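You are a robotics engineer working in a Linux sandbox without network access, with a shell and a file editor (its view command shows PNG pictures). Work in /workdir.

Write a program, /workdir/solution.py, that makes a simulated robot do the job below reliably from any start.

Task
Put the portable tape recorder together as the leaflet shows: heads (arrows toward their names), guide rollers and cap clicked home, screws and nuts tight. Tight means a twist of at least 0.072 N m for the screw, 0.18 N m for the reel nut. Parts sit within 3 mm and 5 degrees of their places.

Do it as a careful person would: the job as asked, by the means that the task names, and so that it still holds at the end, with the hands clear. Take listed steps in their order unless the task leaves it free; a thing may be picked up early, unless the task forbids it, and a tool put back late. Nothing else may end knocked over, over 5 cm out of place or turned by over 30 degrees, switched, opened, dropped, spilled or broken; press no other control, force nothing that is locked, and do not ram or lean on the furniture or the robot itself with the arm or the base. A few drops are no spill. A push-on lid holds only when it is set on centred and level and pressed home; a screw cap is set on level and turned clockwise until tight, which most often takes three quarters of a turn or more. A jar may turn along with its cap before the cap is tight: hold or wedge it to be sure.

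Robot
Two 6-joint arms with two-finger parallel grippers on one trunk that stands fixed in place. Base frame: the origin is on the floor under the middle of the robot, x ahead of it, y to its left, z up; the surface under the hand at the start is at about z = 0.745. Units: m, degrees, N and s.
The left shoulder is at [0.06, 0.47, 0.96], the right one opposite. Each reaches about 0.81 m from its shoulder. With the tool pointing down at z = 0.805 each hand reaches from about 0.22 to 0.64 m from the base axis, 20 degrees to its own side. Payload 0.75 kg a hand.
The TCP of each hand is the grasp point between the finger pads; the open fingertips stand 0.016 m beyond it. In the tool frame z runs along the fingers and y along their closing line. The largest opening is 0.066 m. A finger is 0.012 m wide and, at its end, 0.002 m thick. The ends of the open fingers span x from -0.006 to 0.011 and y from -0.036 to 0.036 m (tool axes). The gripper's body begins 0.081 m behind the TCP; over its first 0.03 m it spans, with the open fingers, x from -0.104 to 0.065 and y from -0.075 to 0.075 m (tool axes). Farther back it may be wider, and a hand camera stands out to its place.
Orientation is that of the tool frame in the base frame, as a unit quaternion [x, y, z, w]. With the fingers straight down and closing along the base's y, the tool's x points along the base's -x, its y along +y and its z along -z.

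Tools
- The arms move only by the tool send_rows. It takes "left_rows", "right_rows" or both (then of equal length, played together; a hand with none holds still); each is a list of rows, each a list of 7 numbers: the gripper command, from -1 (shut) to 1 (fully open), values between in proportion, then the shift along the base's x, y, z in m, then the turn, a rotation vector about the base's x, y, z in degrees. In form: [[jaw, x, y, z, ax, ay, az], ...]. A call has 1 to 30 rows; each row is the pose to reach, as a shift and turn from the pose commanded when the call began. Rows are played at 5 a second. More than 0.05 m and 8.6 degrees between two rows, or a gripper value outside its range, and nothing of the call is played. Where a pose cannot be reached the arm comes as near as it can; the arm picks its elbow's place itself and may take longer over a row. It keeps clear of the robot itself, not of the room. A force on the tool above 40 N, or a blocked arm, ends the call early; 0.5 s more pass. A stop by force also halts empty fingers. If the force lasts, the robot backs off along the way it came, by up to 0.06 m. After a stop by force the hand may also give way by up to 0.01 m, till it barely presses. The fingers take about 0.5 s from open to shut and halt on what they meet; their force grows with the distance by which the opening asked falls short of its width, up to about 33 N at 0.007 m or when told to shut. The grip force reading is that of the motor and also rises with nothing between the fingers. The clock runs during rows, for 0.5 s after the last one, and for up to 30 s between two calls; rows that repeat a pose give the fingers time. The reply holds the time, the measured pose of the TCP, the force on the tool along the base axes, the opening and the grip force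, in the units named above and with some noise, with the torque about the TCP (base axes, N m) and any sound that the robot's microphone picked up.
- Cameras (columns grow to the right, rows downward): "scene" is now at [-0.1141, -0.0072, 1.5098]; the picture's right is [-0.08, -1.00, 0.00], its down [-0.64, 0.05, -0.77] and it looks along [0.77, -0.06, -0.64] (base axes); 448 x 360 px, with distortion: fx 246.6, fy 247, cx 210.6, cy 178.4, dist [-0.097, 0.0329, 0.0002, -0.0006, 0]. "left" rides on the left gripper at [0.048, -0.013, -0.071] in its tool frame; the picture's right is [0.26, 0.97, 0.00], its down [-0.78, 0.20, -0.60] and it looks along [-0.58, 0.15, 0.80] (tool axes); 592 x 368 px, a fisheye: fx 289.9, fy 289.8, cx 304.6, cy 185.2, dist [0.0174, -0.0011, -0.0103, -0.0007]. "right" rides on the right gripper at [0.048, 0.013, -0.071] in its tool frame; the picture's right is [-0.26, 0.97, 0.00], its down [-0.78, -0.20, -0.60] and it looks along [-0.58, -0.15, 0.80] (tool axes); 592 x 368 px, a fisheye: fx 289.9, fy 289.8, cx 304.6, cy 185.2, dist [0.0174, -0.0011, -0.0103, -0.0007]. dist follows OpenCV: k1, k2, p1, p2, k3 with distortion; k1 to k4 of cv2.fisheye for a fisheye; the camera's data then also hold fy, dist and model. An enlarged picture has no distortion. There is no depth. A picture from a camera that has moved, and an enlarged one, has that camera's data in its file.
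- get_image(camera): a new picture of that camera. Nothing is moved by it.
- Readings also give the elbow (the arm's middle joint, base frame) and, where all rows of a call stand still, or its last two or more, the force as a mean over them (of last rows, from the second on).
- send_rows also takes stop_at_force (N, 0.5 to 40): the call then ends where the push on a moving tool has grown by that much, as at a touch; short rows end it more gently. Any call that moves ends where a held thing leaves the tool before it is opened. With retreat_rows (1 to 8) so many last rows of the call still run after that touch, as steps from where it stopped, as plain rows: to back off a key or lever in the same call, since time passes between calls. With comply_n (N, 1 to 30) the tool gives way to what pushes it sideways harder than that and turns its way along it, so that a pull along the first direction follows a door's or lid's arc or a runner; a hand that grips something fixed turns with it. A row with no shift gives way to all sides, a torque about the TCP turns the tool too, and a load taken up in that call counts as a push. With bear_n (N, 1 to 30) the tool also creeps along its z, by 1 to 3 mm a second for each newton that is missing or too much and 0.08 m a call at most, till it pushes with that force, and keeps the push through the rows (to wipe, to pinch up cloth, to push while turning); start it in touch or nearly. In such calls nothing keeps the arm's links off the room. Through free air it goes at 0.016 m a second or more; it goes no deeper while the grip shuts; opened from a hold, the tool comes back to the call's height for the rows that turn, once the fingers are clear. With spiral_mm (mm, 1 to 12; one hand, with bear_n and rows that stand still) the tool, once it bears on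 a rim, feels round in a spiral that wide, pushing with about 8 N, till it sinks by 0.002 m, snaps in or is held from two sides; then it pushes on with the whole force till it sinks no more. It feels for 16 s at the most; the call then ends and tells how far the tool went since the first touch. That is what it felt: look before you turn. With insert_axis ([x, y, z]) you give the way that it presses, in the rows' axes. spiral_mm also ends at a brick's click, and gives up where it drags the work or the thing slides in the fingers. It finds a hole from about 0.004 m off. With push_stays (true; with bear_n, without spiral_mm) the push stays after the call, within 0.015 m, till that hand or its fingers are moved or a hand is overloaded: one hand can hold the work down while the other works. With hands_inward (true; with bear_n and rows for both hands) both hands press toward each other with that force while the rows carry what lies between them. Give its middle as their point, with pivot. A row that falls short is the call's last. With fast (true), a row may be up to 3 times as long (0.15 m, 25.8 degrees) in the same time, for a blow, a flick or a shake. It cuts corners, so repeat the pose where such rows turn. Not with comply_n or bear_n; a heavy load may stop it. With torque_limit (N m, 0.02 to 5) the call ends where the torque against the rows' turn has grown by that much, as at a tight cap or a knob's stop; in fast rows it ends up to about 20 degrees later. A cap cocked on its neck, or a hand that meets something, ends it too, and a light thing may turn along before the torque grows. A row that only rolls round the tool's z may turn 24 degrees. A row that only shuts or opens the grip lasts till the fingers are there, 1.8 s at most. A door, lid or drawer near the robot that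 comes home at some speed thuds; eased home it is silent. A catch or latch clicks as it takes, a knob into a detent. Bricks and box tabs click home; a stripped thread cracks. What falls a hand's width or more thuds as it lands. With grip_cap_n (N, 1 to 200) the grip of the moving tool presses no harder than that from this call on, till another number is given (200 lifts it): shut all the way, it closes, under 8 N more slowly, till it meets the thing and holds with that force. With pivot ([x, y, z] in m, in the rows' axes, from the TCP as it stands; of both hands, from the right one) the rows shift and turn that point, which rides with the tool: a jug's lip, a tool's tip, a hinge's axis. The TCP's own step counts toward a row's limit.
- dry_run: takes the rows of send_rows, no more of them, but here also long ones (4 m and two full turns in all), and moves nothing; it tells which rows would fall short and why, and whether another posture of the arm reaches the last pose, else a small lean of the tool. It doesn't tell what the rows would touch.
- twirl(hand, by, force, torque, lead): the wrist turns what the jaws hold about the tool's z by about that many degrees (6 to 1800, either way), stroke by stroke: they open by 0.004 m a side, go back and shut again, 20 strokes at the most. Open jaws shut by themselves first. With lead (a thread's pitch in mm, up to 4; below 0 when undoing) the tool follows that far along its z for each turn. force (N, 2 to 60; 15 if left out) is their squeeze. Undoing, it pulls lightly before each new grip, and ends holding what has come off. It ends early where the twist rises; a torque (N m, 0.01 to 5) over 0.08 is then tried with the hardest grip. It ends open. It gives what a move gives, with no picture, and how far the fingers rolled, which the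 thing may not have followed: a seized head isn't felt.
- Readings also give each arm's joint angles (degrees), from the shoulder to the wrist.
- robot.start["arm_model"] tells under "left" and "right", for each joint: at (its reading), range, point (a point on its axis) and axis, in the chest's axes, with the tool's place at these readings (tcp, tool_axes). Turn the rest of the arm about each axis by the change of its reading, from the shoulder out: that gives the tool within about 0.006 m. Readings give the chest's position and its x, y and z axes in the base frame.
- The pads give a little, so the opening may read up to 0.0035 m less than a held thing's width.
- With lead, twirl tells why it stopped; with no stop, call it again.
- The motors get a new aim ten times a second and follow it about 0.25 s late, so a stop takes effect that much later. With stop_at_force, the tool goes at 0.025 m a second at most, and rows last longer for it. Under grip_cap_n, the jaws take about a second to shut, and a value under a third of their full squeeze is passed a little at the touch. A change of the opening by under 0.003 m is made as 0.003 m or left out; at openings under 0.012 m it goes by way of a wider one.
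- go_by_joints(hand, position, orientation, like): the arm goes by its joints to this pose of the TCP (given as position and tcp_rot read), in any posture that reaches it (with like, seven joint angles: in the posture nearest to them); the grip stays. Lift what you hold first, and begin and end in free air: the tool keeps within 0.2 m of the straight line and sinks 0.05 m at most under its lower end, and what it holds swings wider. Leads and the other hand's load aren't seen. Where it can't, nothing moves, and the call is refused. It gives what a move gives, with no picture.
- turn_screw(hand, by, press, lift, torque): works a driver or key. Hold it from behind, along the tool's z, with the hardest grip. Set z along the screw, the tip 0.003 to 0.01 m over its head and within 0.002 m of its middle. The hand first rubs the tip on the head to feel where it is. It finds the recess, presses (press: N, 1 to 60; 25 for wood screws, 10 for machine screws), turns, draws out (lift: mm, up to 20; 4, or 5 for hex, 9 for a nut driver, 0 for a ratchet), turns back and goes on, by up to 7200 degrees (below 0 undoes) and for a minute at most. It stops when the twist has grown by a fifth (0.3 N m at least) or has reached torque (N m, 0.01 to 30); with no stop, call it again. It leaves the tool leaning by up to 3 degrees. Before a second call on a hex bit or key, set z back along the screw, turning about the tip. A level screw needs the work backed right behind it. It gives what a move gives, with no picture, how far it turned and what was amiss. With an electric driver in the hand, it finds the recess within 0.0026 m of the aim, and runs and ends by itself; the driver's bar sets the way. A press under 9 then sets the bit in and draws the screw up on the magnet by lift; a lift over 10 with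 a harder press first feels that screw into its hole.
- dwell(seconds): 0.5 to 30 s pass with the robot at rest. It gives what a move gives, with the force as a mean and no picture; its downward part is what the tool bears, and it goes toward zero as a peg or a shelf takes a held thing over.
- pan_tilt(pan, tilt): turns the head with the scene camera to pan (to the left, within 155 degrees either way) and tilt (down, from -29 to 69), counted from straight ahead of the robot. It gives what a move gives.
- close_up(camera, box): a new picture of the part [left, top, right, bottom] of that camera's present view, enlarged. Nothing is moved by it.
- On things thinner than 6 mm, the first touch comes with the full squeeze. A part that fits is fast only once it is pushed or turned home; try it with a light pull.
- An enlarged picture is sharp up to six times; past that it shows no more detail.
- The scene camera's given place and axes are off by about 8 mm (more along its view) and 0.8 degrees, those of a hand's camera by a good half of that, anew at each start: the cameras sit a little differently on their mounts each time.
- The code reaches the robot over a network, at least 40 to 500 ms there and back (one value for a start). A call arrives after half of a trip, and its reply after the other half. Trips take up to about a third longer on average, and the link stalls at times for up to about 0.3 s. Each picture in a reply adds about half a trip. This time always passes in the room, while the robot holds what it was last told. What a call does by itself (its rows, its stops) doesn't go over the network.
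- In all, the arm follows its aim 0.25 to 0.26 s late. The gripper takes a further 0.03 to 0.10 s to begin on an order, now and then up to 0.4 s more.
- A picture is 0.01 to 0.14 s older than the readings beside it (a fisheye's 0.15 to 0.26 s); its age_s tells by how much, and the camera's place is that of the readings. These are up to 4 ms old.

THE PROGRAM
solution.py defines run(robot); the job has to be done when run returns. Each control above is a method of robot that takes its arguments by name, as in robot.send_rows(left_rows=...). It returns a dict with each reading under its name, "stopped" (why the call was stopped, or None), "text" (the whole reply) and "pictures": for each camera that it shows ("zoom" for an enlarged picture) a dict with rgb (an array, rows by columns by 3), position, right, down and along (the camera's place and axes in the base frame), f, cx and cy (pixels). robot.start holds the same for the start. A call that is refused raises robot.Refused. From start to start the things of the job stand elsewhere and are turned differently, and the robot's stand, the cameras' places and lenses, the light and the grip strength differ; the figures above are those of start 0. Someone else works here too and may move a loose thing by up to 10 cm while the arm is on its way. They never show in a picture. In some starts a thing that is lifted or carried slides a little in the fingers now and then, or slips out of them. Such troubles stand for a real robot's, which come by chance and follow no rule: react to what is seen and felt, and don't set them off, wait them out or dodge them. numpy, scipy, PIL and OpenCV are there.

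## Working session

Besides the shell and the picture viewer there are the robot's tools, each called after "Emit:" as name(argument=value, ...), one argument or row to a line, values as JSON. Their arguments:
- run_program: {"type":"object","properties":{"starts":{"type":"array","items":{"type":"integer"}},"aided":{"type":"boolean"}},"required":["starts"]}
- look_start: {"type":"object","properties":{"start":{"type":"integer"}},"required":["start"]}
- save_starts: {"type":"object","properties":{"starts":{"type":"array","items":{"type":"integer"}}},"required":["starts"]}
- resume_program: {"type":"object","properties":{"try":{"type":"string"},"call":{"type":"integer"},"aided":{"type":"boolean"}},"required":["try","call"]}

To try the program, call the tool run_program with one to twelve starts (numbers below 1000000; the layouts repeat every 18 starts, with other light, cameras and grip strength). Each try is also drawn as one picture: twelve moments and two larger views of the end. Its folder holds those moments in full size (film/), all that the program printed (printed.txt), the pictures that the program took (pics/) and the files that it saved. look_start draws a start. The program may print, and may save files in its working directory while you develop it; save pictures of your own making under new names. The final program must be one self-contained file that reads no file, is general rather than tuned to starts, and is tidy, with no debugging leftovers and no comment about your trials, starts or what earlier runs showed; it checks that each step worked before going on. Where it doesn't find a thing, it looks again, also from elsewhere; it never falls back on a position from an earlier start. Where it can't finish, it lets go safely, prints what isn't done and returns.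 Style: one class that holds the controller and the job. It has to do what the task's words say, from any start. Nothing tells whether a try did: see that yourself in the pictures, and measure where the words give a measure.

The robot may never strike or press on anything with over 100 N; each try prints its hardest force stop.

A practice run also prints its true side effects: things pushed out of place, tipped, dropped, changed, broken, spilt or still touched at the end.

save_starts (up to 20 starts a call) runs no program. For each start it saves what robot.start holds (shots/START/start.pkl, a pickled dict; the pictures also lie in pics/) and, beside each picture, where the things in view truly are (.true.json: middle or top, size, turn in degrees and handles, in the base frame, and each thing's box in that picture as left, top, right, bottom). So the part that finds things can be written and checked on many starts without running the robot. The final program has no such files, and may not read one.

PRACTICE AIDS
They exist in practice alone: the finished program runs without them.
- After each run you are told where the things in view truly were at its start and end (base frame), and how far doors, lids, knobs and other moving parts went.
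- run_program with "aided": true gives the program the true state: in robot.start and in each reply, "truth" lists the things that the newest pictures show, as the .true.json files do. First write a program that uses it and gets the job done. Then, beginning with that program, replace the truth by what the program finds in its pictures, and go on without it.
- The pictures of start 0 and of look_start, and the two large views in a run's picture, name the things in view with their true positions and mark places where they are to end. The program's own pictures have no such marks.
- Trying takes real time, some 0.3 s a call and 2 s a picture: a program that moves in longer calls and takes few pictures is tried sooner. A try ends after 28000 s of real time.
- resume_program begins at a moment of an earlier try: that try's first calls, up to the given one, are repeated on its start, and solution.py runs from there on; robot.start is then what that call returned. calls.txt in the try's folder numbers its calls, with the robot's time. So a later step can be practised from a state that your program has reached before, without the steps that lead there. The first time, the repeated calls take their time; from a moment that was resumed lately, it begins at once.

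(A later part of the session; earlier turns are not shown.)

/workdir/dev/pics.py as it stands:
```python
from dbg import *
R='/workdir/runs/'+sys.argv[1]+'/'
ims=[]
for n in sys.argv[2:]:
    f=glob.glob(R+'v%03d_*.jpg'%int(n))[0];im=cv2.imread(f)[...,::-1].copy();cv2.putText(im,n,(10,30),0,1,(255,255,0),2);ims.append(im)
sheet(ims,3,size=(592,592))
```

View /workdir/dev/m.png

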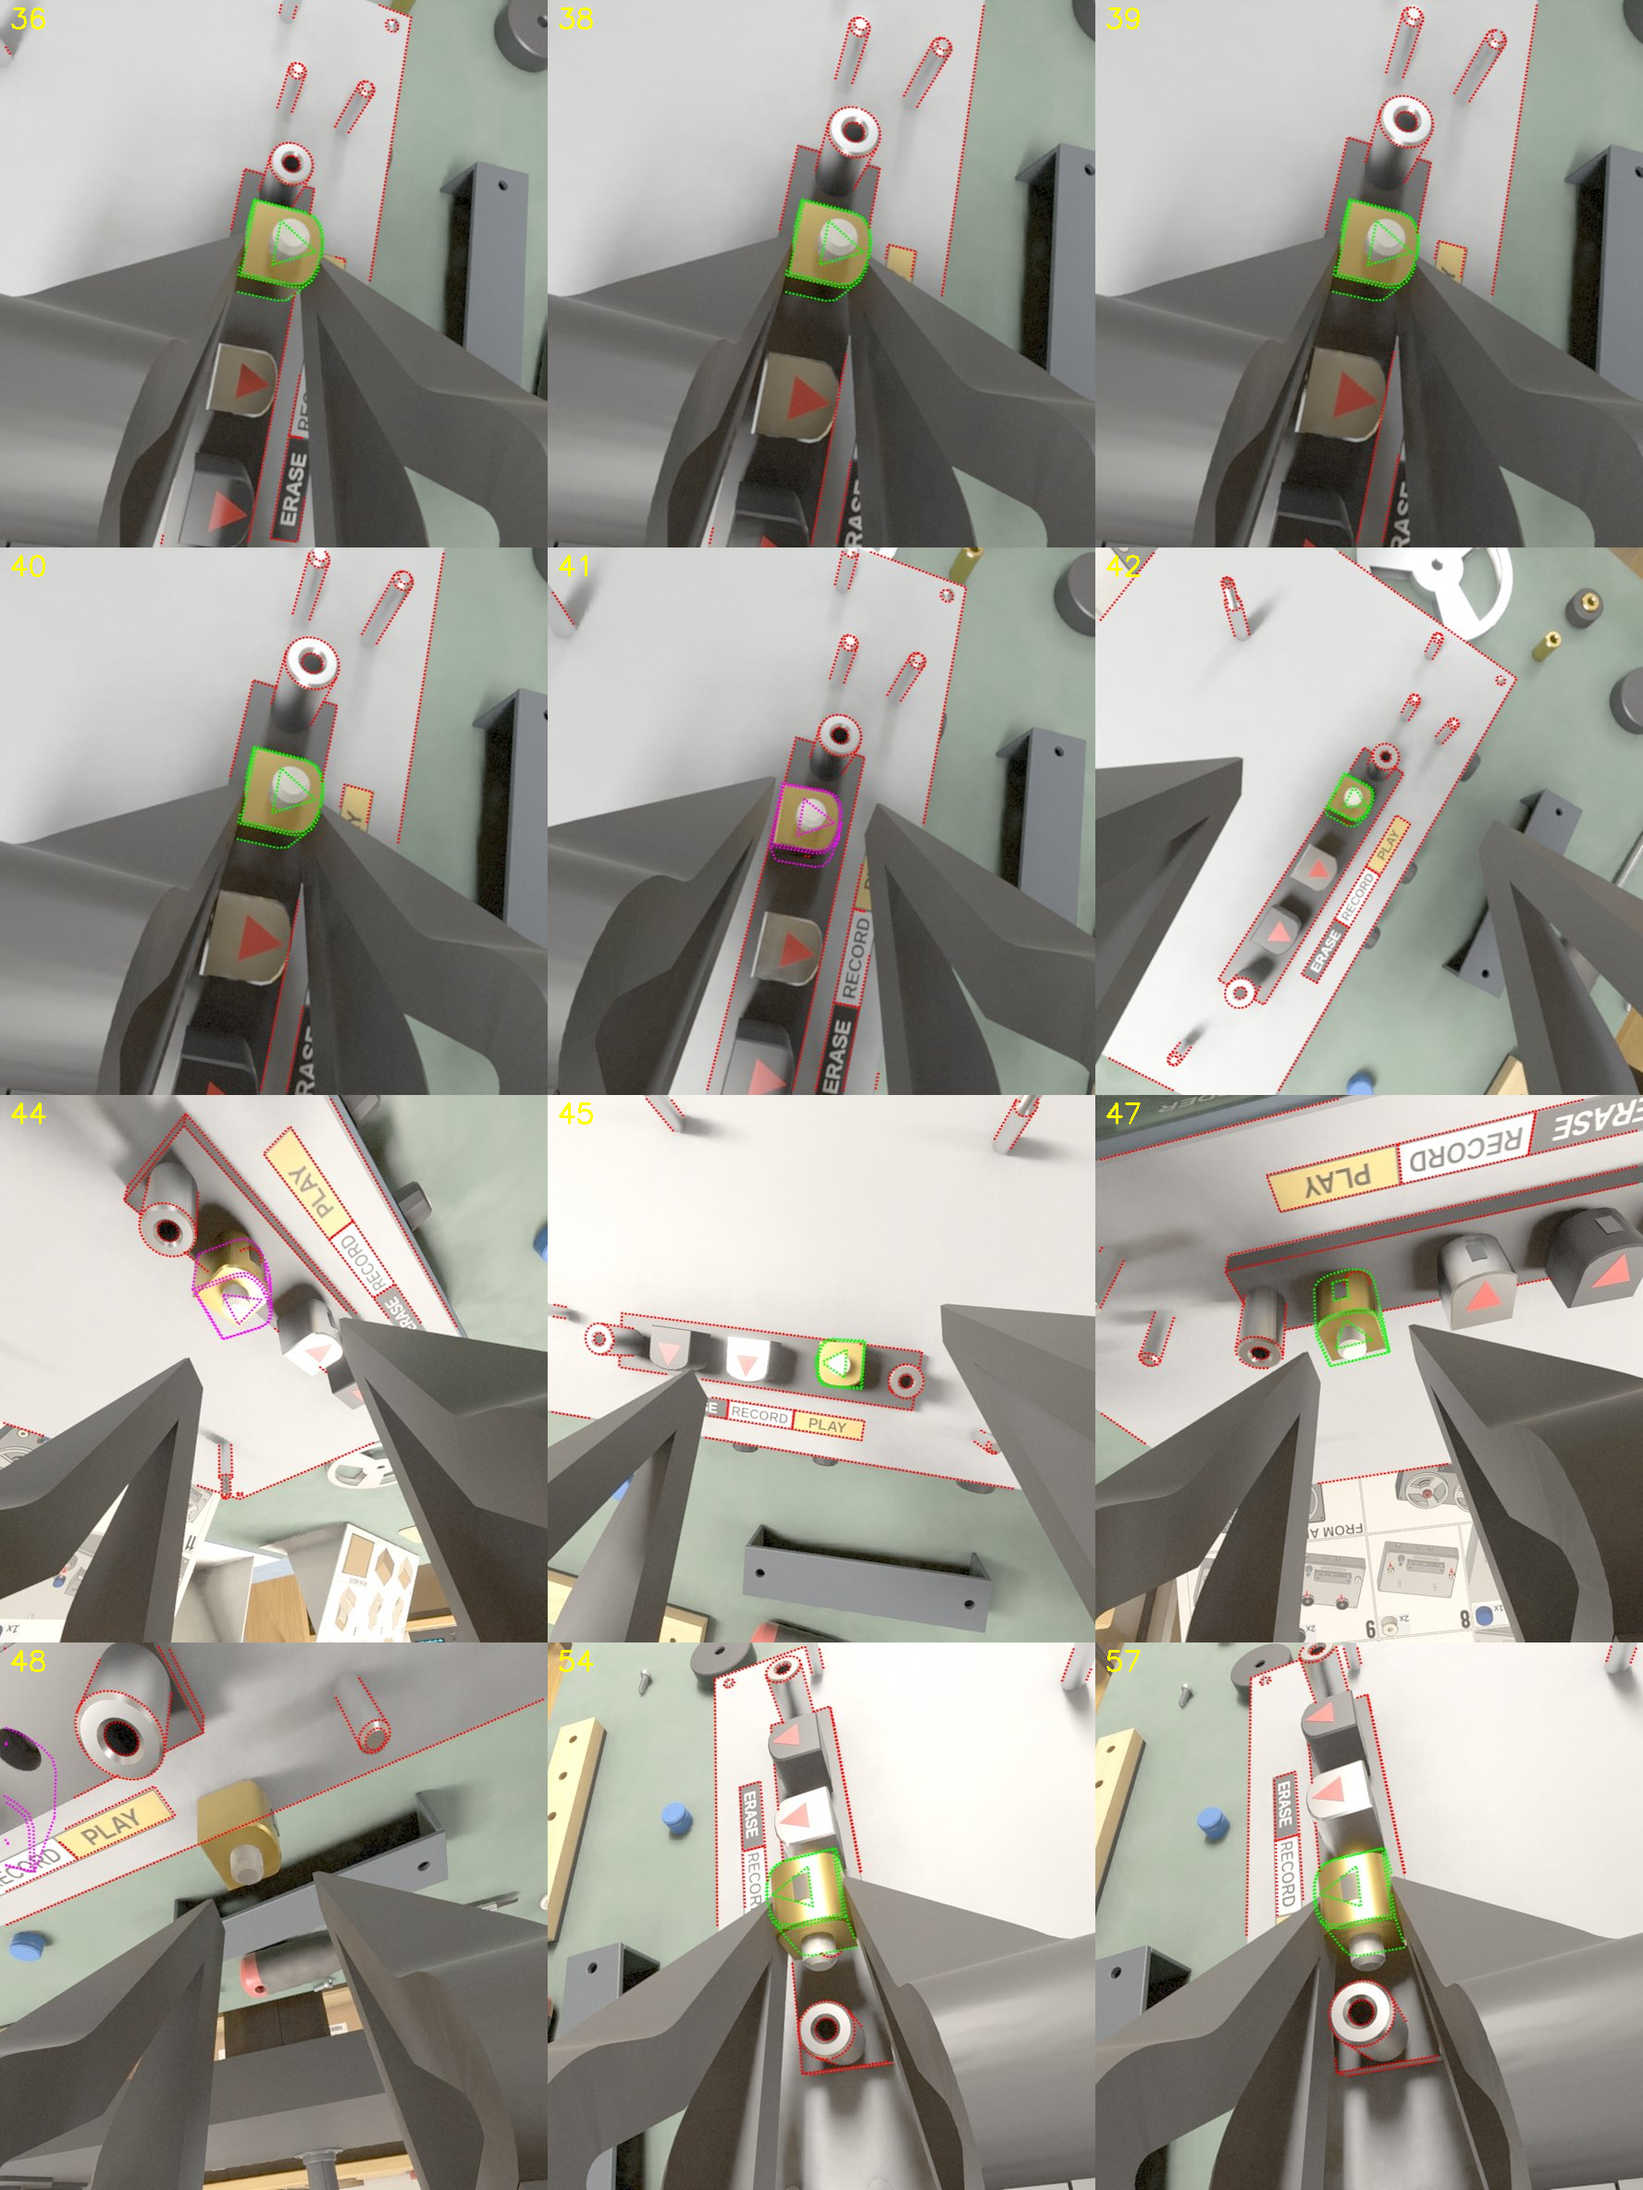

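```bash
cd /workdir/dev; python3 pics.py 037_start279 28 30 34 35 51 52; sed -n '/^def head_shape/,/^def cover_shape/p' src/b_shapes.py; sed -n '/^def kind/,/^KINDS/p' src/b_shapes.py; grep -n "^HEAD" -A3 src/b_shapes.py; sed -n '/^def core/,/^def placed/p' src/b_shapes.py
```

```text
def head_shape(paint):
    half = np.array([(1.5, -8.8), (4, -8.5), (6.4, -7.6), (8.3, -6), (9, -3.3), (9, 8.8)])
    plan = np.r_[half, half[::-1] * (-1, 1)]
    body = prism(plan, 0.5, 18.4, paint) + mark(0.94 * plan, 19) + prism(oblong(-2, 2, -9.2, -8), 5.5, 13.5)
    peg = lathe([(0, -7.8), (2, -7.8), (4, -5.9), (3.8, 0)]) + core(3.87, -6.2, 0, "white") + core(2, -7.7, -6, "white")
    return body + peg + mark([(0, -7.1), (5.2, 2), (-5.2, 2)], 19.2, "red")


def cover_shape():
def kind(shape, width=0, grip=0, room=6, bite=9, period=10, lead=0, rests=((0, 0),), perches=(), usual=1, sides=(0,),
         offset=0, scale=None):
    corners = corners_of(shape)
    middle = np.array([0, 0, (corners[:, 2].min() + corners[:, 2].max()) / 2])

    def lying(tilt, side):
        pose = turn("y", tilt) @ turn("z", side) @ frame(origin=-middle)
        return frame(origin=(0, 0, -carry(pose, corners)[:, 2].min())) @ pose

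    radius = np.linalg.norm(corners - middle, axis=1).max()
    holds = np.array([turn("z", side) @ shift(0, offset, grip) @ turn("z", flip) for side in sides for flip in (0, 180)])
    return SimpleNamespace(shape=shape, width=width, room=room, bite=bite, period=period, lead=lead, holds=holds,
                           rests=[lying(*each) for each in rests], perches=[lying(*each) for each in perches], usual=usual,
                           middle=middle, radius=radius, scale=scale or radius / MM)


UPRIGHT, LYING, INVERTED = (0, 0), (90, 0), (180, 0)
HEAD = dict(width=18, grip=8.5, room=7, bite=2, period=360, lead=-8, rests=(LYING, (90, 180), (90, -90), INVERTED),
            perches=((90, 90), (116, 0), (116, 180)), usual=2, sides=(0, 90))
KINDS = {
231:HEAD = dict(width=18, grip=8.5, room=7, bite=2, period=360, lead=-8, rests=(LYING, (90, 180), (90, -90), INVERTED),
232-            perches=((90, 90), (116, 0), (116, 180)), usual=2, sides=(0, 90))
233-KINDS = {
234-    "erase head": kind(head_shape("dark"), **HEAD),
def core(radius, z0, z1, paint=None, x=0, y=0):
    """The inside of a turned body: it hides and is painted, but has no edges of its own."""
    ring = disc(radius - 0.1, x, y, 32 if radius > 20 else 16)
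    return lump(np.vstack([level(ring, z0), level(ring, z1)]), paint)


def mark(outline, z, paint=None):
    """A closed line on a face that looks up."""
    ring = level(outline, z)
    up = np.tile((0., 0., 1.), (len(ring), 1))
    return piece(ring, np.c_[ring, np.roll(ring, -1, 0), up, up, up[:, 2]], paint=paint, facing=up[0])


def loft(low, high, paint=None, rims=(True, True), creases=True):
    """The convex body between two level rings of corners that run anticlockwise."""
    next_low, next_high, one = np.roll(low, -1, 0), np.roll(high, -1, 0), np.ones((len(low), 1))
    side = unit(np.cross(next_low - low, high - low))
    before = np.roll(side, 1, 0)
    edges = [np.c_[low, high, side, before, creases & ((side * before).sum(1) < 0.8)]]
    if rims[0]:
        edges.append(np.c_[low, next_low, side, one * (0, 0, -1), one * creases])
    if rims[1]:
        edges.append(np.c_[high, next_high, side, one * (0, 0, 1), one * creases])
    body = lump(np.vstack([low, high]), paint)
    body[0].edges = np.vstack(edges)
    return body


def prism(outline, z0, z1, paint=None, **options):
    return loft(level(outline, z0), level(outline, z1), paint, **options)


def lathe(profile, x=0, y=0):
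    """The edges of a turned surface. Its profile (radius, z) has the material on its left; its ends are not edges."""
    profile = np.array(profile, float)
    corners = int(np.clip(12 * np.sqrt(profile[:, 0].max()), 20, 96))
    angle, one = (np.arange(corners) + 0.5) * 2 * np.pi / corners, np.ones((corners, 1))
    steps = unit(np.diff(profile, axis=0))
    faces = [np.c_[dz * np.cos(angle), dz * np.sin(angle), -dr * one] for dr, dz in steps]
    rings = [level(disc(radius, x, y, corners), z) for radius, z in profile]
    edges = [np.c_[rings[i], np.roll(rings[i], -1, 0), faces[i - 1], faces[i], one] for i in range(1, len(steps))]
    edges += [np.c_[rings[i], rings[i + 1], faces[i], np.roll(faces[i], 1, 0), 0 * one]
              for i in range(len(steps)) if steps[i, 1] > 0.1]
    return piece(np.vstack(rings), np.vstack(edges))


def placed(shape, pose):
```

View /workdir/dev/m.png

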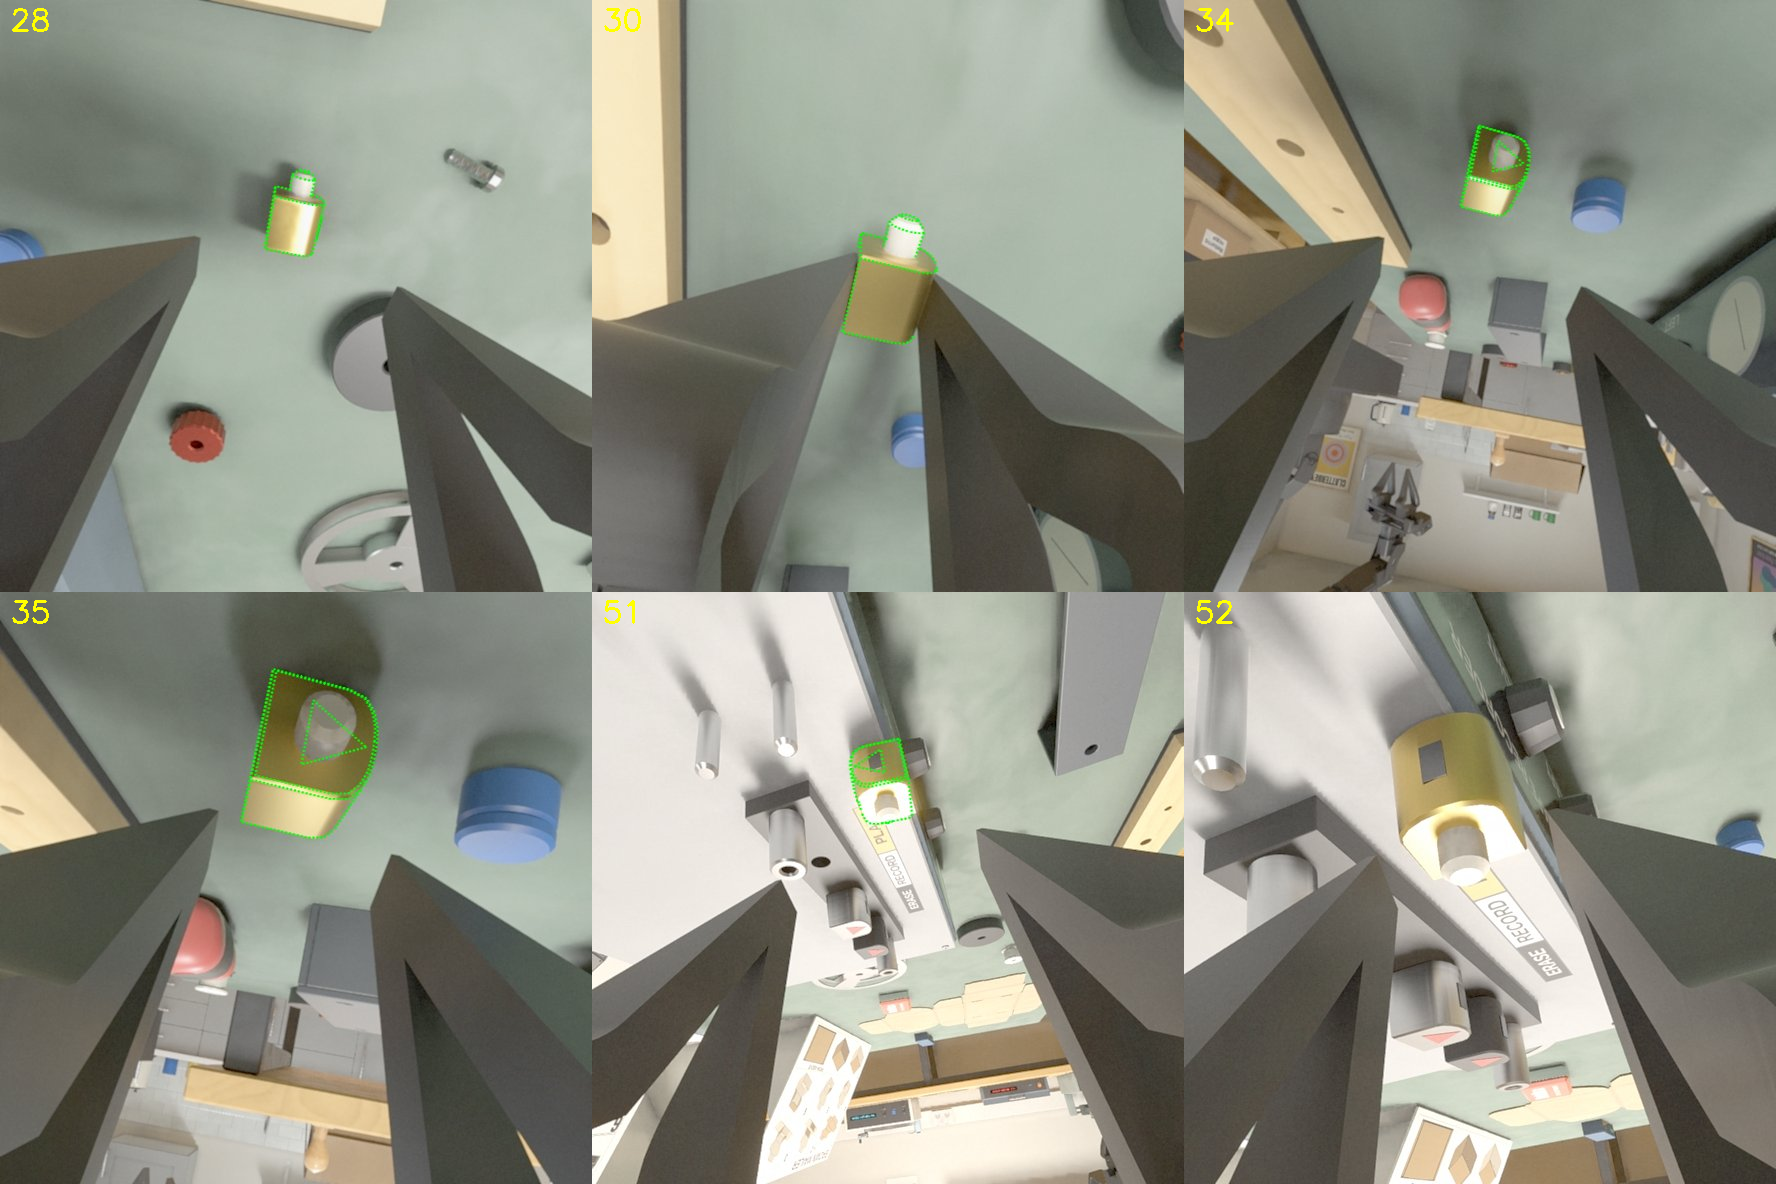

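```bash
cd /workdir/runs; grep -v "##" 037_start277/log.txt | awk '/===== head cover/{f=1} f' | grep -v "settle\|state at\|  rec \|things\|wind\|grip 2" | awk '/ ease /{n++; if(n%3) next} {print}' | cut -c1-150 | head -130
```

```text
   385 ===== head cover 3 insert
   392 look right -> v038
   392   rest head cover True 0.61 0.82 moved [-0.67 -0.28  0.89] at [359.6 -55.6 762.6] tilt 0.4
   392   SIDE 0.67 was -88 truth []
   392 TAKE head cover right lean 10 cost 0.49 rise 0.0 last True end [457.6 -33.5 813.4] -90 0 tilts 10 10 cpu 60.47
   397 look right -> v039
   397   rest head cover True 0.71 0.93 moved [ 1.5  2.3 -3.1] at [361.  -53.4 759.5] tilt 0.32
   401 look right -> v040
   412   second 0.88 [ 0.1 -0.3  1.5 -0.  -0.7  0.3]
   413   grip 0 -> 32.5 32.6
   418 look right -> v041
   418   held 0.90 grip at [3.1 0.1 9.4] slid [ 0.19  0.11 -0.37] [ 0.1 -0.1  0.4] gap 32.5
   420 look right -> v042
   420   held 0.91 grip at [3.8 0.2 9.4] slid [ 0.67  0.06 -0.01] [ 0.2 -0.5 -0.4] gap 32.5
   427     ease [-1.5 -1.  14.9] 0.2 miss [-1.   1.5  2.4] F [-2.  1.  2.]
   429     ease [-0.4  0.5 12.4] 0.2 miss [0.5 0.4 0.9] F [-4. -3.  3.]
   431     ease [1.2 2.9 4.5] 0.1 miss [ 2.9 -1.2 -1.3] F [1. 2. 2.]
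   433   EASE True 1.51 rest 0 clear 31
   434   grip 42 -> 42.7 0.0
   436 look right -> v043
   436   MEASURE head cover True 0.94 [0.5 0.6 0.3] yaw -0.18 tilt 0.18 truth []
   436 ===== head cover 3 finish
   436 ===== screw 4 insert
   436 TAKE screw right lean -55 cost 1.66 rise 0.0 last True end [457.9  31.1 832.4] 0 0 tilts 26 55 cpu 62.47
   443 look right -> v044
   443   rest screw True 0.84 0.64 moved [ 0.24  0.8  -0.26] at [ 417.8 -255.   748.5] tilt 81.03
   447 look right -> v045
   457   second 0.79 [-0.   0.3  0.3  1.1 -0.  -0.1]
   458   grip 0 -> 7.7 33.0
   470 look right -> v046
   470   held 0.88 grip at [ 2.3  0.3 14.1] slid [-0.24  0.31  0.96] [-0.4  0.1  0.1] gap 7.7
   470   MEASURE head cover True 0.85 [ 0.5  0.3 -0.2] yaw -0.24 tilt 0.05 truth []
   477 look right -> v047
   477   held 0.86 grip at [ 2.2  0.3 14.2] slid [-0.02  0.04  0.07] [-0.  -0.1 -0. ] gap 7.7
   477   MEASURE head cover True 0.86 [ 0.5  0.5 -0.3] yaw -0.15 tilt 0.11 truth []
   485     ease [ 0.3  0.7 20.5] 0.4 miss [ 0.1 -0.   1.2] F [-2. -5.  2.]
   487     ease [ 1.1  0.  19.6] 0.6 miss [-0.5 -0.7  0.3] F [-2. -6.  1.]
   490     ease [ 0.7  0.1 17.6] 0.6 miss [-0.4 -0.4 -0. ] F [-1. -0.  1.]
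   492     ease [-0.9  0.1 15.2] 0.7 miss [0.1 0.9 0.4] F [0. 1. 2.]
   494     ease [-0.9 -0.4 13.8] 0.4 miss [-0.4  0.9  0.2] F [-3. -6.  2.]
   497     ease [-0.3  0.  13.3] 0.7 miss [0.1 0.1 1.3] F [-4. -6.  3.]
   499     ease [-0.8  0.7 13.3] 0.8 miss [-0.  -0.1  0.5] F [-4. -8.  5.]
   502     ease [-0.1 -1.   7.1] 0.3 miss [-0.6 -0.7 -1.2] F [-2. -3.  1.]
   502   EASE True 5.67 rest 5 clear 17.5
   504   grip 18 -> 17.8 0.1
   506 look right -> v048
   506   MEASURE screw True 0.81 [-0.  -0.1  4.9] yaw -0.11 tilt 0.51 truth []
   506 ===== screw 5 insert
   506 TAKE screw left lean -60 cost 1.87 rise 0.0 last True end [458.  -96.8 832.2] -20 0 tilts 21 60 cpu 64.88
   516 look left -> v049
   516   rest screw True 0.86 0.69 moved [ 0.99 -0.25 -0.31] at [457.4 189.9 748.7] tilt 81.0
   520 look left -> v050
   529   second 0.68 [-0.1 -0.6 -0.2 -1.3  0.   0.2]
   530   grip 0 -> 8.0 33.2
   540 look left -> v051
   540   held 0.92 grip at [ 2.6  0.  13.3] slid [-0.2   0.01 -0.01] [0.3 0.2 0.5] gap 8.0
   540   MEASURE head cover True 0.91 [-0.9 -0.2 -0.8] yaw 0.2 tilt 0.28 truth []
   543 look left -> v052
   543   held 0.88 grip at [ 2.5 -0.  13.3] slid [-0.05 -0.01 -0.  ] [ 0.  -0.1  0. ] gap 8.0
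   543   MEASURE head cover True 0.89 [-1.3 -0.4 -0.3] yaw 0.21 tilt 0.31 truth []
   553     ease [-1.2 -0.3 18.2] 0.6 miss [ 0.1  0.1 -0.2] F [-2.  4.  2.]
   556     ease [-0.1 -0.8 16.6] 0.6 miss [-0.7 -1.1  0.5] F [ 1. -1.  1.]
   558     ease [-1.9 -1.  13.7] 0.5 miss [-0.7  1.  -1.9] F [-3.  6.  1.]
   561     ease [ 0.3 -0.3 11.1] 0.7 miss [-0.3 -0.3 -1.6] F [-2.  5.  1.]
   563     ease [ 0.1 -0.2  7.9] 0.5 miss [-0.2 -0.1  0.9] F [-4.  7.  3.]
   565     ease [ 0.1 -0.   6.4] 0.2 miss [ 0.1 -0.   1.1] F [-3.  6.  4.]
   565   EASE True 6.4 rest 5 clear 17.5
   567   grip 18 -> 17.8 0.0
   569 look left -> v053
   569   MEASURE screw True 0.75 [ 0.5  0.3 10.4] yaw 0.13 tilt 2.15 truth []
   569 MISHAP screw: the screw stands on the rim of its hole
   569    in ['run', 'advance', 'insert']
   586 look left -> v054
   586   MEASURE screw True 0.75 [0.6 0.5 7.9] yaw -0.45 tilt 6.36 truth []
   590 overview [1923  693] -> v055
   590   spot 0.74 [528.3 -52.7 810.3] -89.91
   590 SURVEY 19 rec [517.8 -50.8 813.5] -89.98 err [-0.7  0.1 -0.1  1.5  0.1 -2.3] [ 0.7 -0.   0.4 -2.5  0.1  1.6] [-1.6 -6.4 -1.   0.   0.1 -0. ] cp
   590 ===== screw 4 finish
   590 STROKE left -120 cost 1.94 tilt 30.04
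   604 look left -> v056
   604   MEASURE screw True 0.79 [-0.1 -0.1  4.1] yaw -0.05 tilt 0.67 truth []
   616   grip 0 -> 7.7 32.8
   628     creep True 2 -3.8 -0.6 -0.9 | [-0.   4.4 22.2] 149.6 F [-3.  4.  1.]
   639     creep False 3 0.2 0.9 2.1 | [ 0.2  4.3 22.1] 150.1 F [-2.  2.  0.]
   648     creep True 1 -0.2 -0.1 3.6 | [-0.3  3.8 22.4] 150.0 F [-4.  7. -0.]
   657 look left -> v057
   657   MEASURE screw True 0.66 [0.2 0.  2.9] yaw -0.18 tilt 0.65 truth []
   660     creep False 3 0.8 -1.9 2.0 | [-0.5  4.4 23.1] 149.8 F [ 1. -1.  1.]
   669     creep True 2 -0.4 1.0 4.3 | [-0.5  4.2 20.4] 149.9 F [-3.  2.  3.]
   679     creep True 1 -0.8 0.9 2.9 | [-1.3  3.4 20.7] 150.2 F [-6.  6.  1.]
   690     creep False 3 0.6 -1.3 3.9 | [-0.3  4.9 20.7] 149.8 F [ 1. -1.  2.]
   700 look left -> v058
   700   MEASURE screw True 0.76 [ 0.3 -0.   3.1] yaw -0.07 tilt 4.9 truth []
   701     creep True 1 -0.4 1.1 0.4 | [-1.3  4.  21. ] 150.0 F [-5.  8.  0.]
   710     creep True 1 -0.2 0.2 2.7 | [-0.1  4.3 22.2] 150.0 F [-4.  7.  0.]
   720     creep False 3 1.1 -1.1 2.9 | [-0.8  3.5 20.1] 150.3 F [-2.  3.  1.]
   729     creep True 1 -1.5 1.1 2.9 | [-1.1  3.1 20.5] 150.1 F [-4.  7.  1.]
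   738 look left -> v059
   738   MEASURE screw True 0.7 [ 0.1 -0.   0.6] yaw 0.1 tilt 0.72 truth []
   740     creep False 3 0.5 -0.7 2.1 | [-1.3  3.5 20.3] 150.2 F [-3.  7.  1.]
   751     creep False 3 -1.5 0.4 2.6 | [ 0.5  4.6 21.6] 149.7 F [ 0. -0.  1.]
   760     creep True 1 0.1 0.7 2.8 | [-1.5  4.2 20.5] 150.1 F [-4.  7.  1.]
   771     creep True 2 1.0 -0.3 3.7 | [-0.6  4.5 20.5] 150.2 F [-1.  3.  1.]
   781 look left -> v060
   781   MEASURE screw True 0.71 [ 0.1  0.  -0.5] yaw -0.14 tilt 0.2 truth []
   782     creep True 1 -1.0 -0.3 3.7 | [-1.   4.  21.1] 149.8 F [-4.  6.  1.]
   791     creep True 0 0.6 -0.2 0.9 | [-0.5  4.5 20.8] 150.1 F [-4.  8.  0.]
   800     creep True 1 -0.7 0.5 4.5 | [-1.   3.6 21.3] 149.8 F [-4.  6. -0.]
   805   !! stopped in row 11 (left hand): the held thing left the tool; the commanded pose is now the measured one ['follow', 'g', 'tighten', 'advanc
   810     creep False 3 2.2 0.6 5.0 | [ 0.2  4.4 20. ] 150.0 F [-4.  6. -0.]
   813   !! stopped in row 4 (left hand): the torque grew by the amount asked; the commanded pose is now the measured one ['follow', 'g', 'tighten', '
   816 look left -> v061
   816   MEASURE screw True 0.74 [ 0.  -0.  -1.1] yaw -0.04 tilt 0.24 truth []
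   818     creep True 2 -1.5 -0.2 0.2 | [-1.1  3.5 20.1] 149.4 F [-4.  7.  1.]
   828     creep True 1 -0.0 0.3 1.8 | [-0.9  3.9 21.2] 150.3 F [-4.  7.  0.]
   831   !! stopped in row 5 (left hand): the torque grew by the amount asked; the commanded pose is now the measured one ['follow', 'g', 'tighten', '
   835     creep True 2 -0.8 -1.7 5.8 | [-0.1  4.1 20.1] 149.7 F [-4.  6.  1.]
   847     creep False 3 0.5 1.7 1.4 | [-1.3  4.5 19.9] 150.1 F [-1.  2.  1.]
   854   grip 18 -> 18.5 0.0
   856 look left -> v062
   856   MEASURE screw True 0.8 [ 0.   0.  -0.3] yaw -0.03 tilt 0.26 truth []
   856 ===== screw 5 finish
   856 STROKE right -240 cost 1.02 tilt 0.06
   870 look right -> v063
   870   MEASURE screw False 0.48 [0.6 0.5 7.9] yaw -0.45 tilt 6.36 truth []
   870 MISHAP screw: the screw does not show on its place
   870    in ['run', 'advance', 'tighten', 'clasp', 'inspect']
   877 look right -> v064
   877   MEASURE screw False 0.32 [0.6 0.5 7.9] yaw -0.45 tilt 6.36 truth []
   881 overview [1923  693] -> v065
```

```bash
cd /workdir/runs; grep -v "##" 037_start286/log.txt | awk '/===== screw 5/{f=1} f' | grep -v "state at\|  rec \|wind\|grip 2\|spot\|SURVEY\|things 0.74" | cut -c1-160 | head -75;  grep -v "##" 037_start274/log.txt | awk '$1>=374' | grep -v "state at\|  rec \|wind\|grip 2\|spot\|things 0.74" | cut -c1-180 | head -36
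```

```text
   611 ===== screw 5 insert
   611 TAKE screw right lean -50 cost 2.25 rise 0.0 last True end [ 455.7 -114.7  833.2] 130 0 tilts 31 50 cpu 56.73
   626 look right -> v053
   626   rest screw True 0.7 0.65 moved [ 0.35 -0.98 -0.6 ] at [ 311.1 -282.2  748. ] tilt 81.04
   628   settle 1 calls, miss [-1.2  0.2  1. ] of 1.5 Fz 2.0
   628 look right -> v054
   630   settle 2 calls, miss [ 0.5 -0.1 -0.4] of 0.6 Fz 2.8
   632   settle 2 calls, miss [0.1 0.3 0.9] of 0.6 Fz 0.4
   634   grip 0 -> 7.7 32.9
   641 look right -> v055
   641   held 0.90 grip at [ 4.8  0.2 13.8] slid [-0.69  0.19  0.09] [ 0.4 -0.6  0.8] gap 7.7
   641   MEASURE head cover True 0.87 [0.8 0.2 0.7] yaw -0.04 tilt 0.26 truth []
   645   settle 4 calls, miss [ 0.8 -0.3 -0.6] of 1 Fz 1.2
   646 look right -> v056
   646   held 0.89 grip at [ 4.7  0.2 13.8] slid [-0.06  0.02  0.06] [ 0.  -0.1  0.1] gap 7.7
   646   MEASURE head cover True 0.87 [0.8 0.2 0.3] yaw -0.06 tilt 0.38 truth []
   647   settle 1 calls, miss [ 0.2 -0.1  1.1] of 0.5 Fz 1.2
   648     ease [ 0.6  1.2 21.3] 0.1 miss [1.  0.2 0.9] F [-0.  0.  2.]
   649     ease [ 0.8 -0.2 19.7] 0.3 miss [-0.2 -0.1 -1.2] F [0. 1. 1.]
   650     ease [ 0.7 -0.8 18.6] 0.5 miss [-0.6  0.1  0.2] F [-2. -1.  1.]
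   650     ease [ 1.  -0.8 17.8] 0.5 miss [-0.8 -0.3 -0.4] F [-4. -2.  1.]
   651     ease [ 1.  -0.7 17.8] 0.4 miss [-0.7 -0.3  0.4] F [-3. -2.  3.]
   652     ease [ 1.  -0.7 17.8] 0.4 miss [-0.7 -0.3  0.4] F [-3. -2.  2.]
   653     ease [ 0.2  0.6 17.7] 0.4 miss [0.6 0.5 0.3] F [-2.  0.  2.]
   654     ease [-0.   0.7 17.7] 0.5 miss [0.7 0.7 0.6] F [-2. -0.  3.]
   655     ease [-0.   0.8 17.7] 0.5 miss [0.8 0.7 0.4] F [-1.  0.  3.]
   655     ease [ 0.1  0.8 17.7] 0.4 miss [0.8 0.6 0.4] F [2. 1. 4.]
   656     ease [ 0.1  0.8 17.7] 0.4 miss [-0.1  0.6  0.6] F [1. 1. 4.]
   657     ease [ 0.2  0.8 17.7] 0.4 miss [-0.1  0.5  0.9] F [-1.  1.  6.]
   658     ease [ 0.3  0.6 17.7] 0.4 miss [ 0.2 -0.4  0. ] F [-0.  0.  4.]
   659     ease [ 0.3  0.7 17.7] 0.4 miss [ 1.2 -0.4  0.3] F [4. 2. 5.]
   660     ease [ 0.8  0.2 17.9] 0.5 miss [ 1.1 -0.1  0.5] F [3. 2. 2.]
   660     ease [ 0.9  0.2 17.9] 0.5 miss [ 1.1 -0.2  0.4] F [4. 1. 6.]
   661     ease [ 1.4 -0.4 17.7] 0.6 miss [ 0.   0.1 -0.2] F [3. 2. 3.]
   662     ease [ 1.4 -0.4 17.7] 0.6 miss [ 0.  -0.1  1.3] F [1. 0. 4.]
   663     ease [ 1.5 -0.6 17.8] 0.7 miss [-1.1 -0.   0.5] F [-3. -1.  6.]
   664     ease [ 1.2 -0.  17.6] 0.6 miss [-1.6 -0.6 -0.2] F [3. 1. 7.]
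   664     ease [ 0.5  0.7 17.7] 0.9 miss [-0.4 -1.   0.1] F [ 3. -0.  8.]
   665     ease [ 0.4  0.9 17.7] 0.9 miss [ 0.9 -1.3 -0. ] F [-0. -2.  7.]
   666     ease [ 0.3  1.  17.7] 0.9 miss [ 2.1 -0.8  0. ] F [4. 0. 8.]
   667     ease [ 0.4  1.  17.7] 0.9 miss [ 2.6  0.3 -0. ] F [ 2. -1.  7.]
   668     ease [ 1.1 -0.7 17.7] 0.6 miss [0.4 0.7 0. ] F [5. 3. 7.]
   668     ease [ 1.2 -0.7 17.7] 0.5 miss [-0.7  1.1  0. ] F [-0. -1.  7.]
   669     ease [ 1.2 -0.9 17.7] 0.1 miss [-2.   0.6 -0. ] F [-4. -2.  7.]
   669   EASE False 17.68 rest 5 clear 17.5
   672 look right -> v057
   672   held 0.86 grip at [ 4.9  0.2 13.9] slid [ 0.13 -0.01  0.06] [0.6 2.7 0.6] gap 7.7
   672   MEASURE head cover True 0.87 [ 0.3 -0.   0.5] yaw -0.46 tilt 0.37 truth []
   675   settle 2 calls, miss [0.6 0.2 1.5] of 1 Fz -0.5
   676 look right -> v058
   676   held 0.90 grip at [ 4.8  0.2 13.9] slid [-0.02  0.01  0.04] [0.  0.2 0.1] gap 7.7
   676   MEASURE head cover True 0.77 [0.3 0.  0.6] yaw -0.46 tilt 0.32 truth []
   678   settle 2 calls, miss [-0.3 -0.   0.2] of 0.5 Fz 1.6
   678     ease [-0.7 -1.2 18.8] 0.1 miss [-0.4  1.  -0.5] F [1. 1. 1.]
   679     ease [-0.6 -2.  18.1] 0.2 miss [-1.5  0.9 -0.3] F [ 3. -0.  6.]
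   680     ease [-0.6 -2.1 18.1] 0.4 miss [-2.5  0.9  0. ] F [-4. -1.  2.]
   681     ease [-0.8 -1.7 18.1] 0.3 miss [-2.1  1.   0.3] F [-1.  0.  6.]
   682     ease [-0.8 -1.3 18.1] 0.3 miss [-1.3  0.3 -0. ] F [-4. -1.  5.]
   682     ease [-0.9 -1.  18.1] 0.2 miss [-0.1  0.4  0.2] F [-4. -1.  5.]
   683     ease [-0.9 -1.  18.1] 0.3 miss [0.4 1.2 0. ] F [0. 1. 4.]
   684     ease [-0.9 -0.9 18. ] 0.3 miss [-0.   2.   0.3] F [1. 2. 5.]
   685     ease [-0.8 -0.8 18. ] 0.3 miss [-0.8  1.9 -0. ] F [5. 4. 5.]
   686     ease [ 3.6  2.4 17. ] 0.2 miss [ 1.3 -3.3 -1. ] F [-3. -0.  2.]
   687     ease [ 3.1  4.2 16.1] 0.5 miss [ 3.1 -2.8 -0.5] F [2. 1. 1.]
   688     ease [ 3.3  1.6 14.5] 0.1 miss [ 0.5 -3.  -1.2] F [-5. -3.  2.]
   688     ease [ 1.3  0.7 14.2] 0.3 miss [-0.9 -1.3  0.1] F [-6. -3.  0.]
   689     ease [ 0.8  2.  13.9] 0.3 miss [ 0.4 -0.8  0.1] F [-1. -3.  2.]
   690     ease [ 0.8  2.  13.8] 0.3 miss [ 0.4 -0.8  0.3] F [-2. -4.  3.]
   691     ease [ 0.8  1.9 13.7] 0.4 miss [ 0.3 -0.8  0.3] F [-1. -4.  4.]
   692     ease [ 0.9  1.9 13.7] 0.4 miss [ 0.8 -2.   0.4] F [-3. -5.  3.]
   693     ease [ 0.4  2.1 13.8] 0.3 miss [ 1.  -1.5  0.4] F [-0. -4.  4.]
   694     ease [-2.2  1.5 13.7] 0.4 miss [0.3 1.1 0.3] F [ 0. -2.  5.]
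   694     ease [-2.9  1.1 13.7] 0.6 miss [1.1 1.3 0. ] F [ 1. -0.  3.]
   695     ease [-2.6 -0.7 12.6] 0.2 miss [-0.7  1.  -0.8] F [-4. -3.  1.]
   696     ease [-2.5 -0.4 10.8] 0.1 miss [-0.4  0.9 -1.3] F [ 0. -2.  2.]
   374 overview [1919  691] -> v022
   374   things 0.81 
   374 SURVEY 18 rec [534.  -60.8 813.7] 80.17 err [ 0.6 -0.   0.  -3.2 -2.2  1.6] [-1.  -0.2  0.2  0.4  0.3  2.6] [ 8.2 24.2 -0.6 -0.1  0.   0.6] cpu 66.26 MB 477
   374 BERTH [524.1 -59.6 813.7] 90.0
   412 look left -> v023
   417   settle 3 calls, miss [-0.4 -0.8  0.1] of 1 Fz 1.6
   418   grip 0 -> 5.6 32.7
   426 look right -> v024
   434   settle 5 calls, miss [ 0.2  0.7 -0.1] of 1 Fz 0.8
   435   grip 0 -> 5.6 33.4
   442 TOW None left [-26.2  22.1   0.4] of [-42.  14.   0.] [ 23. -11.   1.] 5.6 right [ 9.5 17.3 -0.3] of [21. 13.  0.] [-21. -10.   6.] 5.9
   460 overview [1919  691] -> v025
   460   things 0.81 
   460 SURVEY 18 rec [526.2 -48.2 813.5] 87.66 err [ 0.7 -0.   0.1 -3.3 -2.3  1.9] [-1.  -0.1  0.2  0.4  0.3  2.7] [ 9.  23.5 -0.8 -0.1 -0.   0.2] cpu 83.81 MB 477
   460 ===== erase head 0 insert
   460 TAKE erase head left lean 135 cost 13.37 rise 0.0 last False end [418.  296.  763.4] -75 180 tilts 45 45 cpu 86.85
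   494 look left -> v026
   494   rest erase head True 0.67 0.66 moved [-1.  -0.2 -0.4] at [458.2 145.  753.4] tilt 90.22
   498   settle 2 calls, miss [-0.6 -0.6  0.2] of 1.5 Fz 2.4
   499 look left -> v027
   504   settle 3 calls, miss [ 0.  -0.5 -1.2] of 0.6 Fz 1.9
   506   settle 2 calls, miss [ 0.  0. -0.] of 0.6 Fz 2.0
   506   second 0.64 [-0.3  0.   0.8  0.1 -0.2  0.2]
   508   grip 0 -> 16.5 32.2
   516   !! stopped in row 22 (left hand): the held thing left the tool; the commanded pose is now the measured one ['follow', 'g', 'glide', 'travel', 'put_down']
   516 MISHAP erase head: stopped in row 22 (left hand): the held thing left the tool; the commanded pose is now the measured one
   516    in ['run', 'advance', 'insert', 'fetch', 'put_down', 'travel', 'glide']
   517   grip 10.0 -> 9.9 0.1
   524 overview [1919  691] -> v028
   524   things 0.81 
   524 SURVEY 17 rec [526.2 -48.2 813.5] 87.66 err [ 0.7 -0.   0.1 -3.3 -2.3  1.9] [-1.  -0.1  0.2  0.4  0.3  2.7] [ 9.  23.5 -0.8 -0.1 -0.   0.2] cpu 107.03 MB 477
   524 ===== erase head 0 insert
   562 look right -> v029
   562   things 0.81 
   568 look right -> v030
   568   things 0.81 
```

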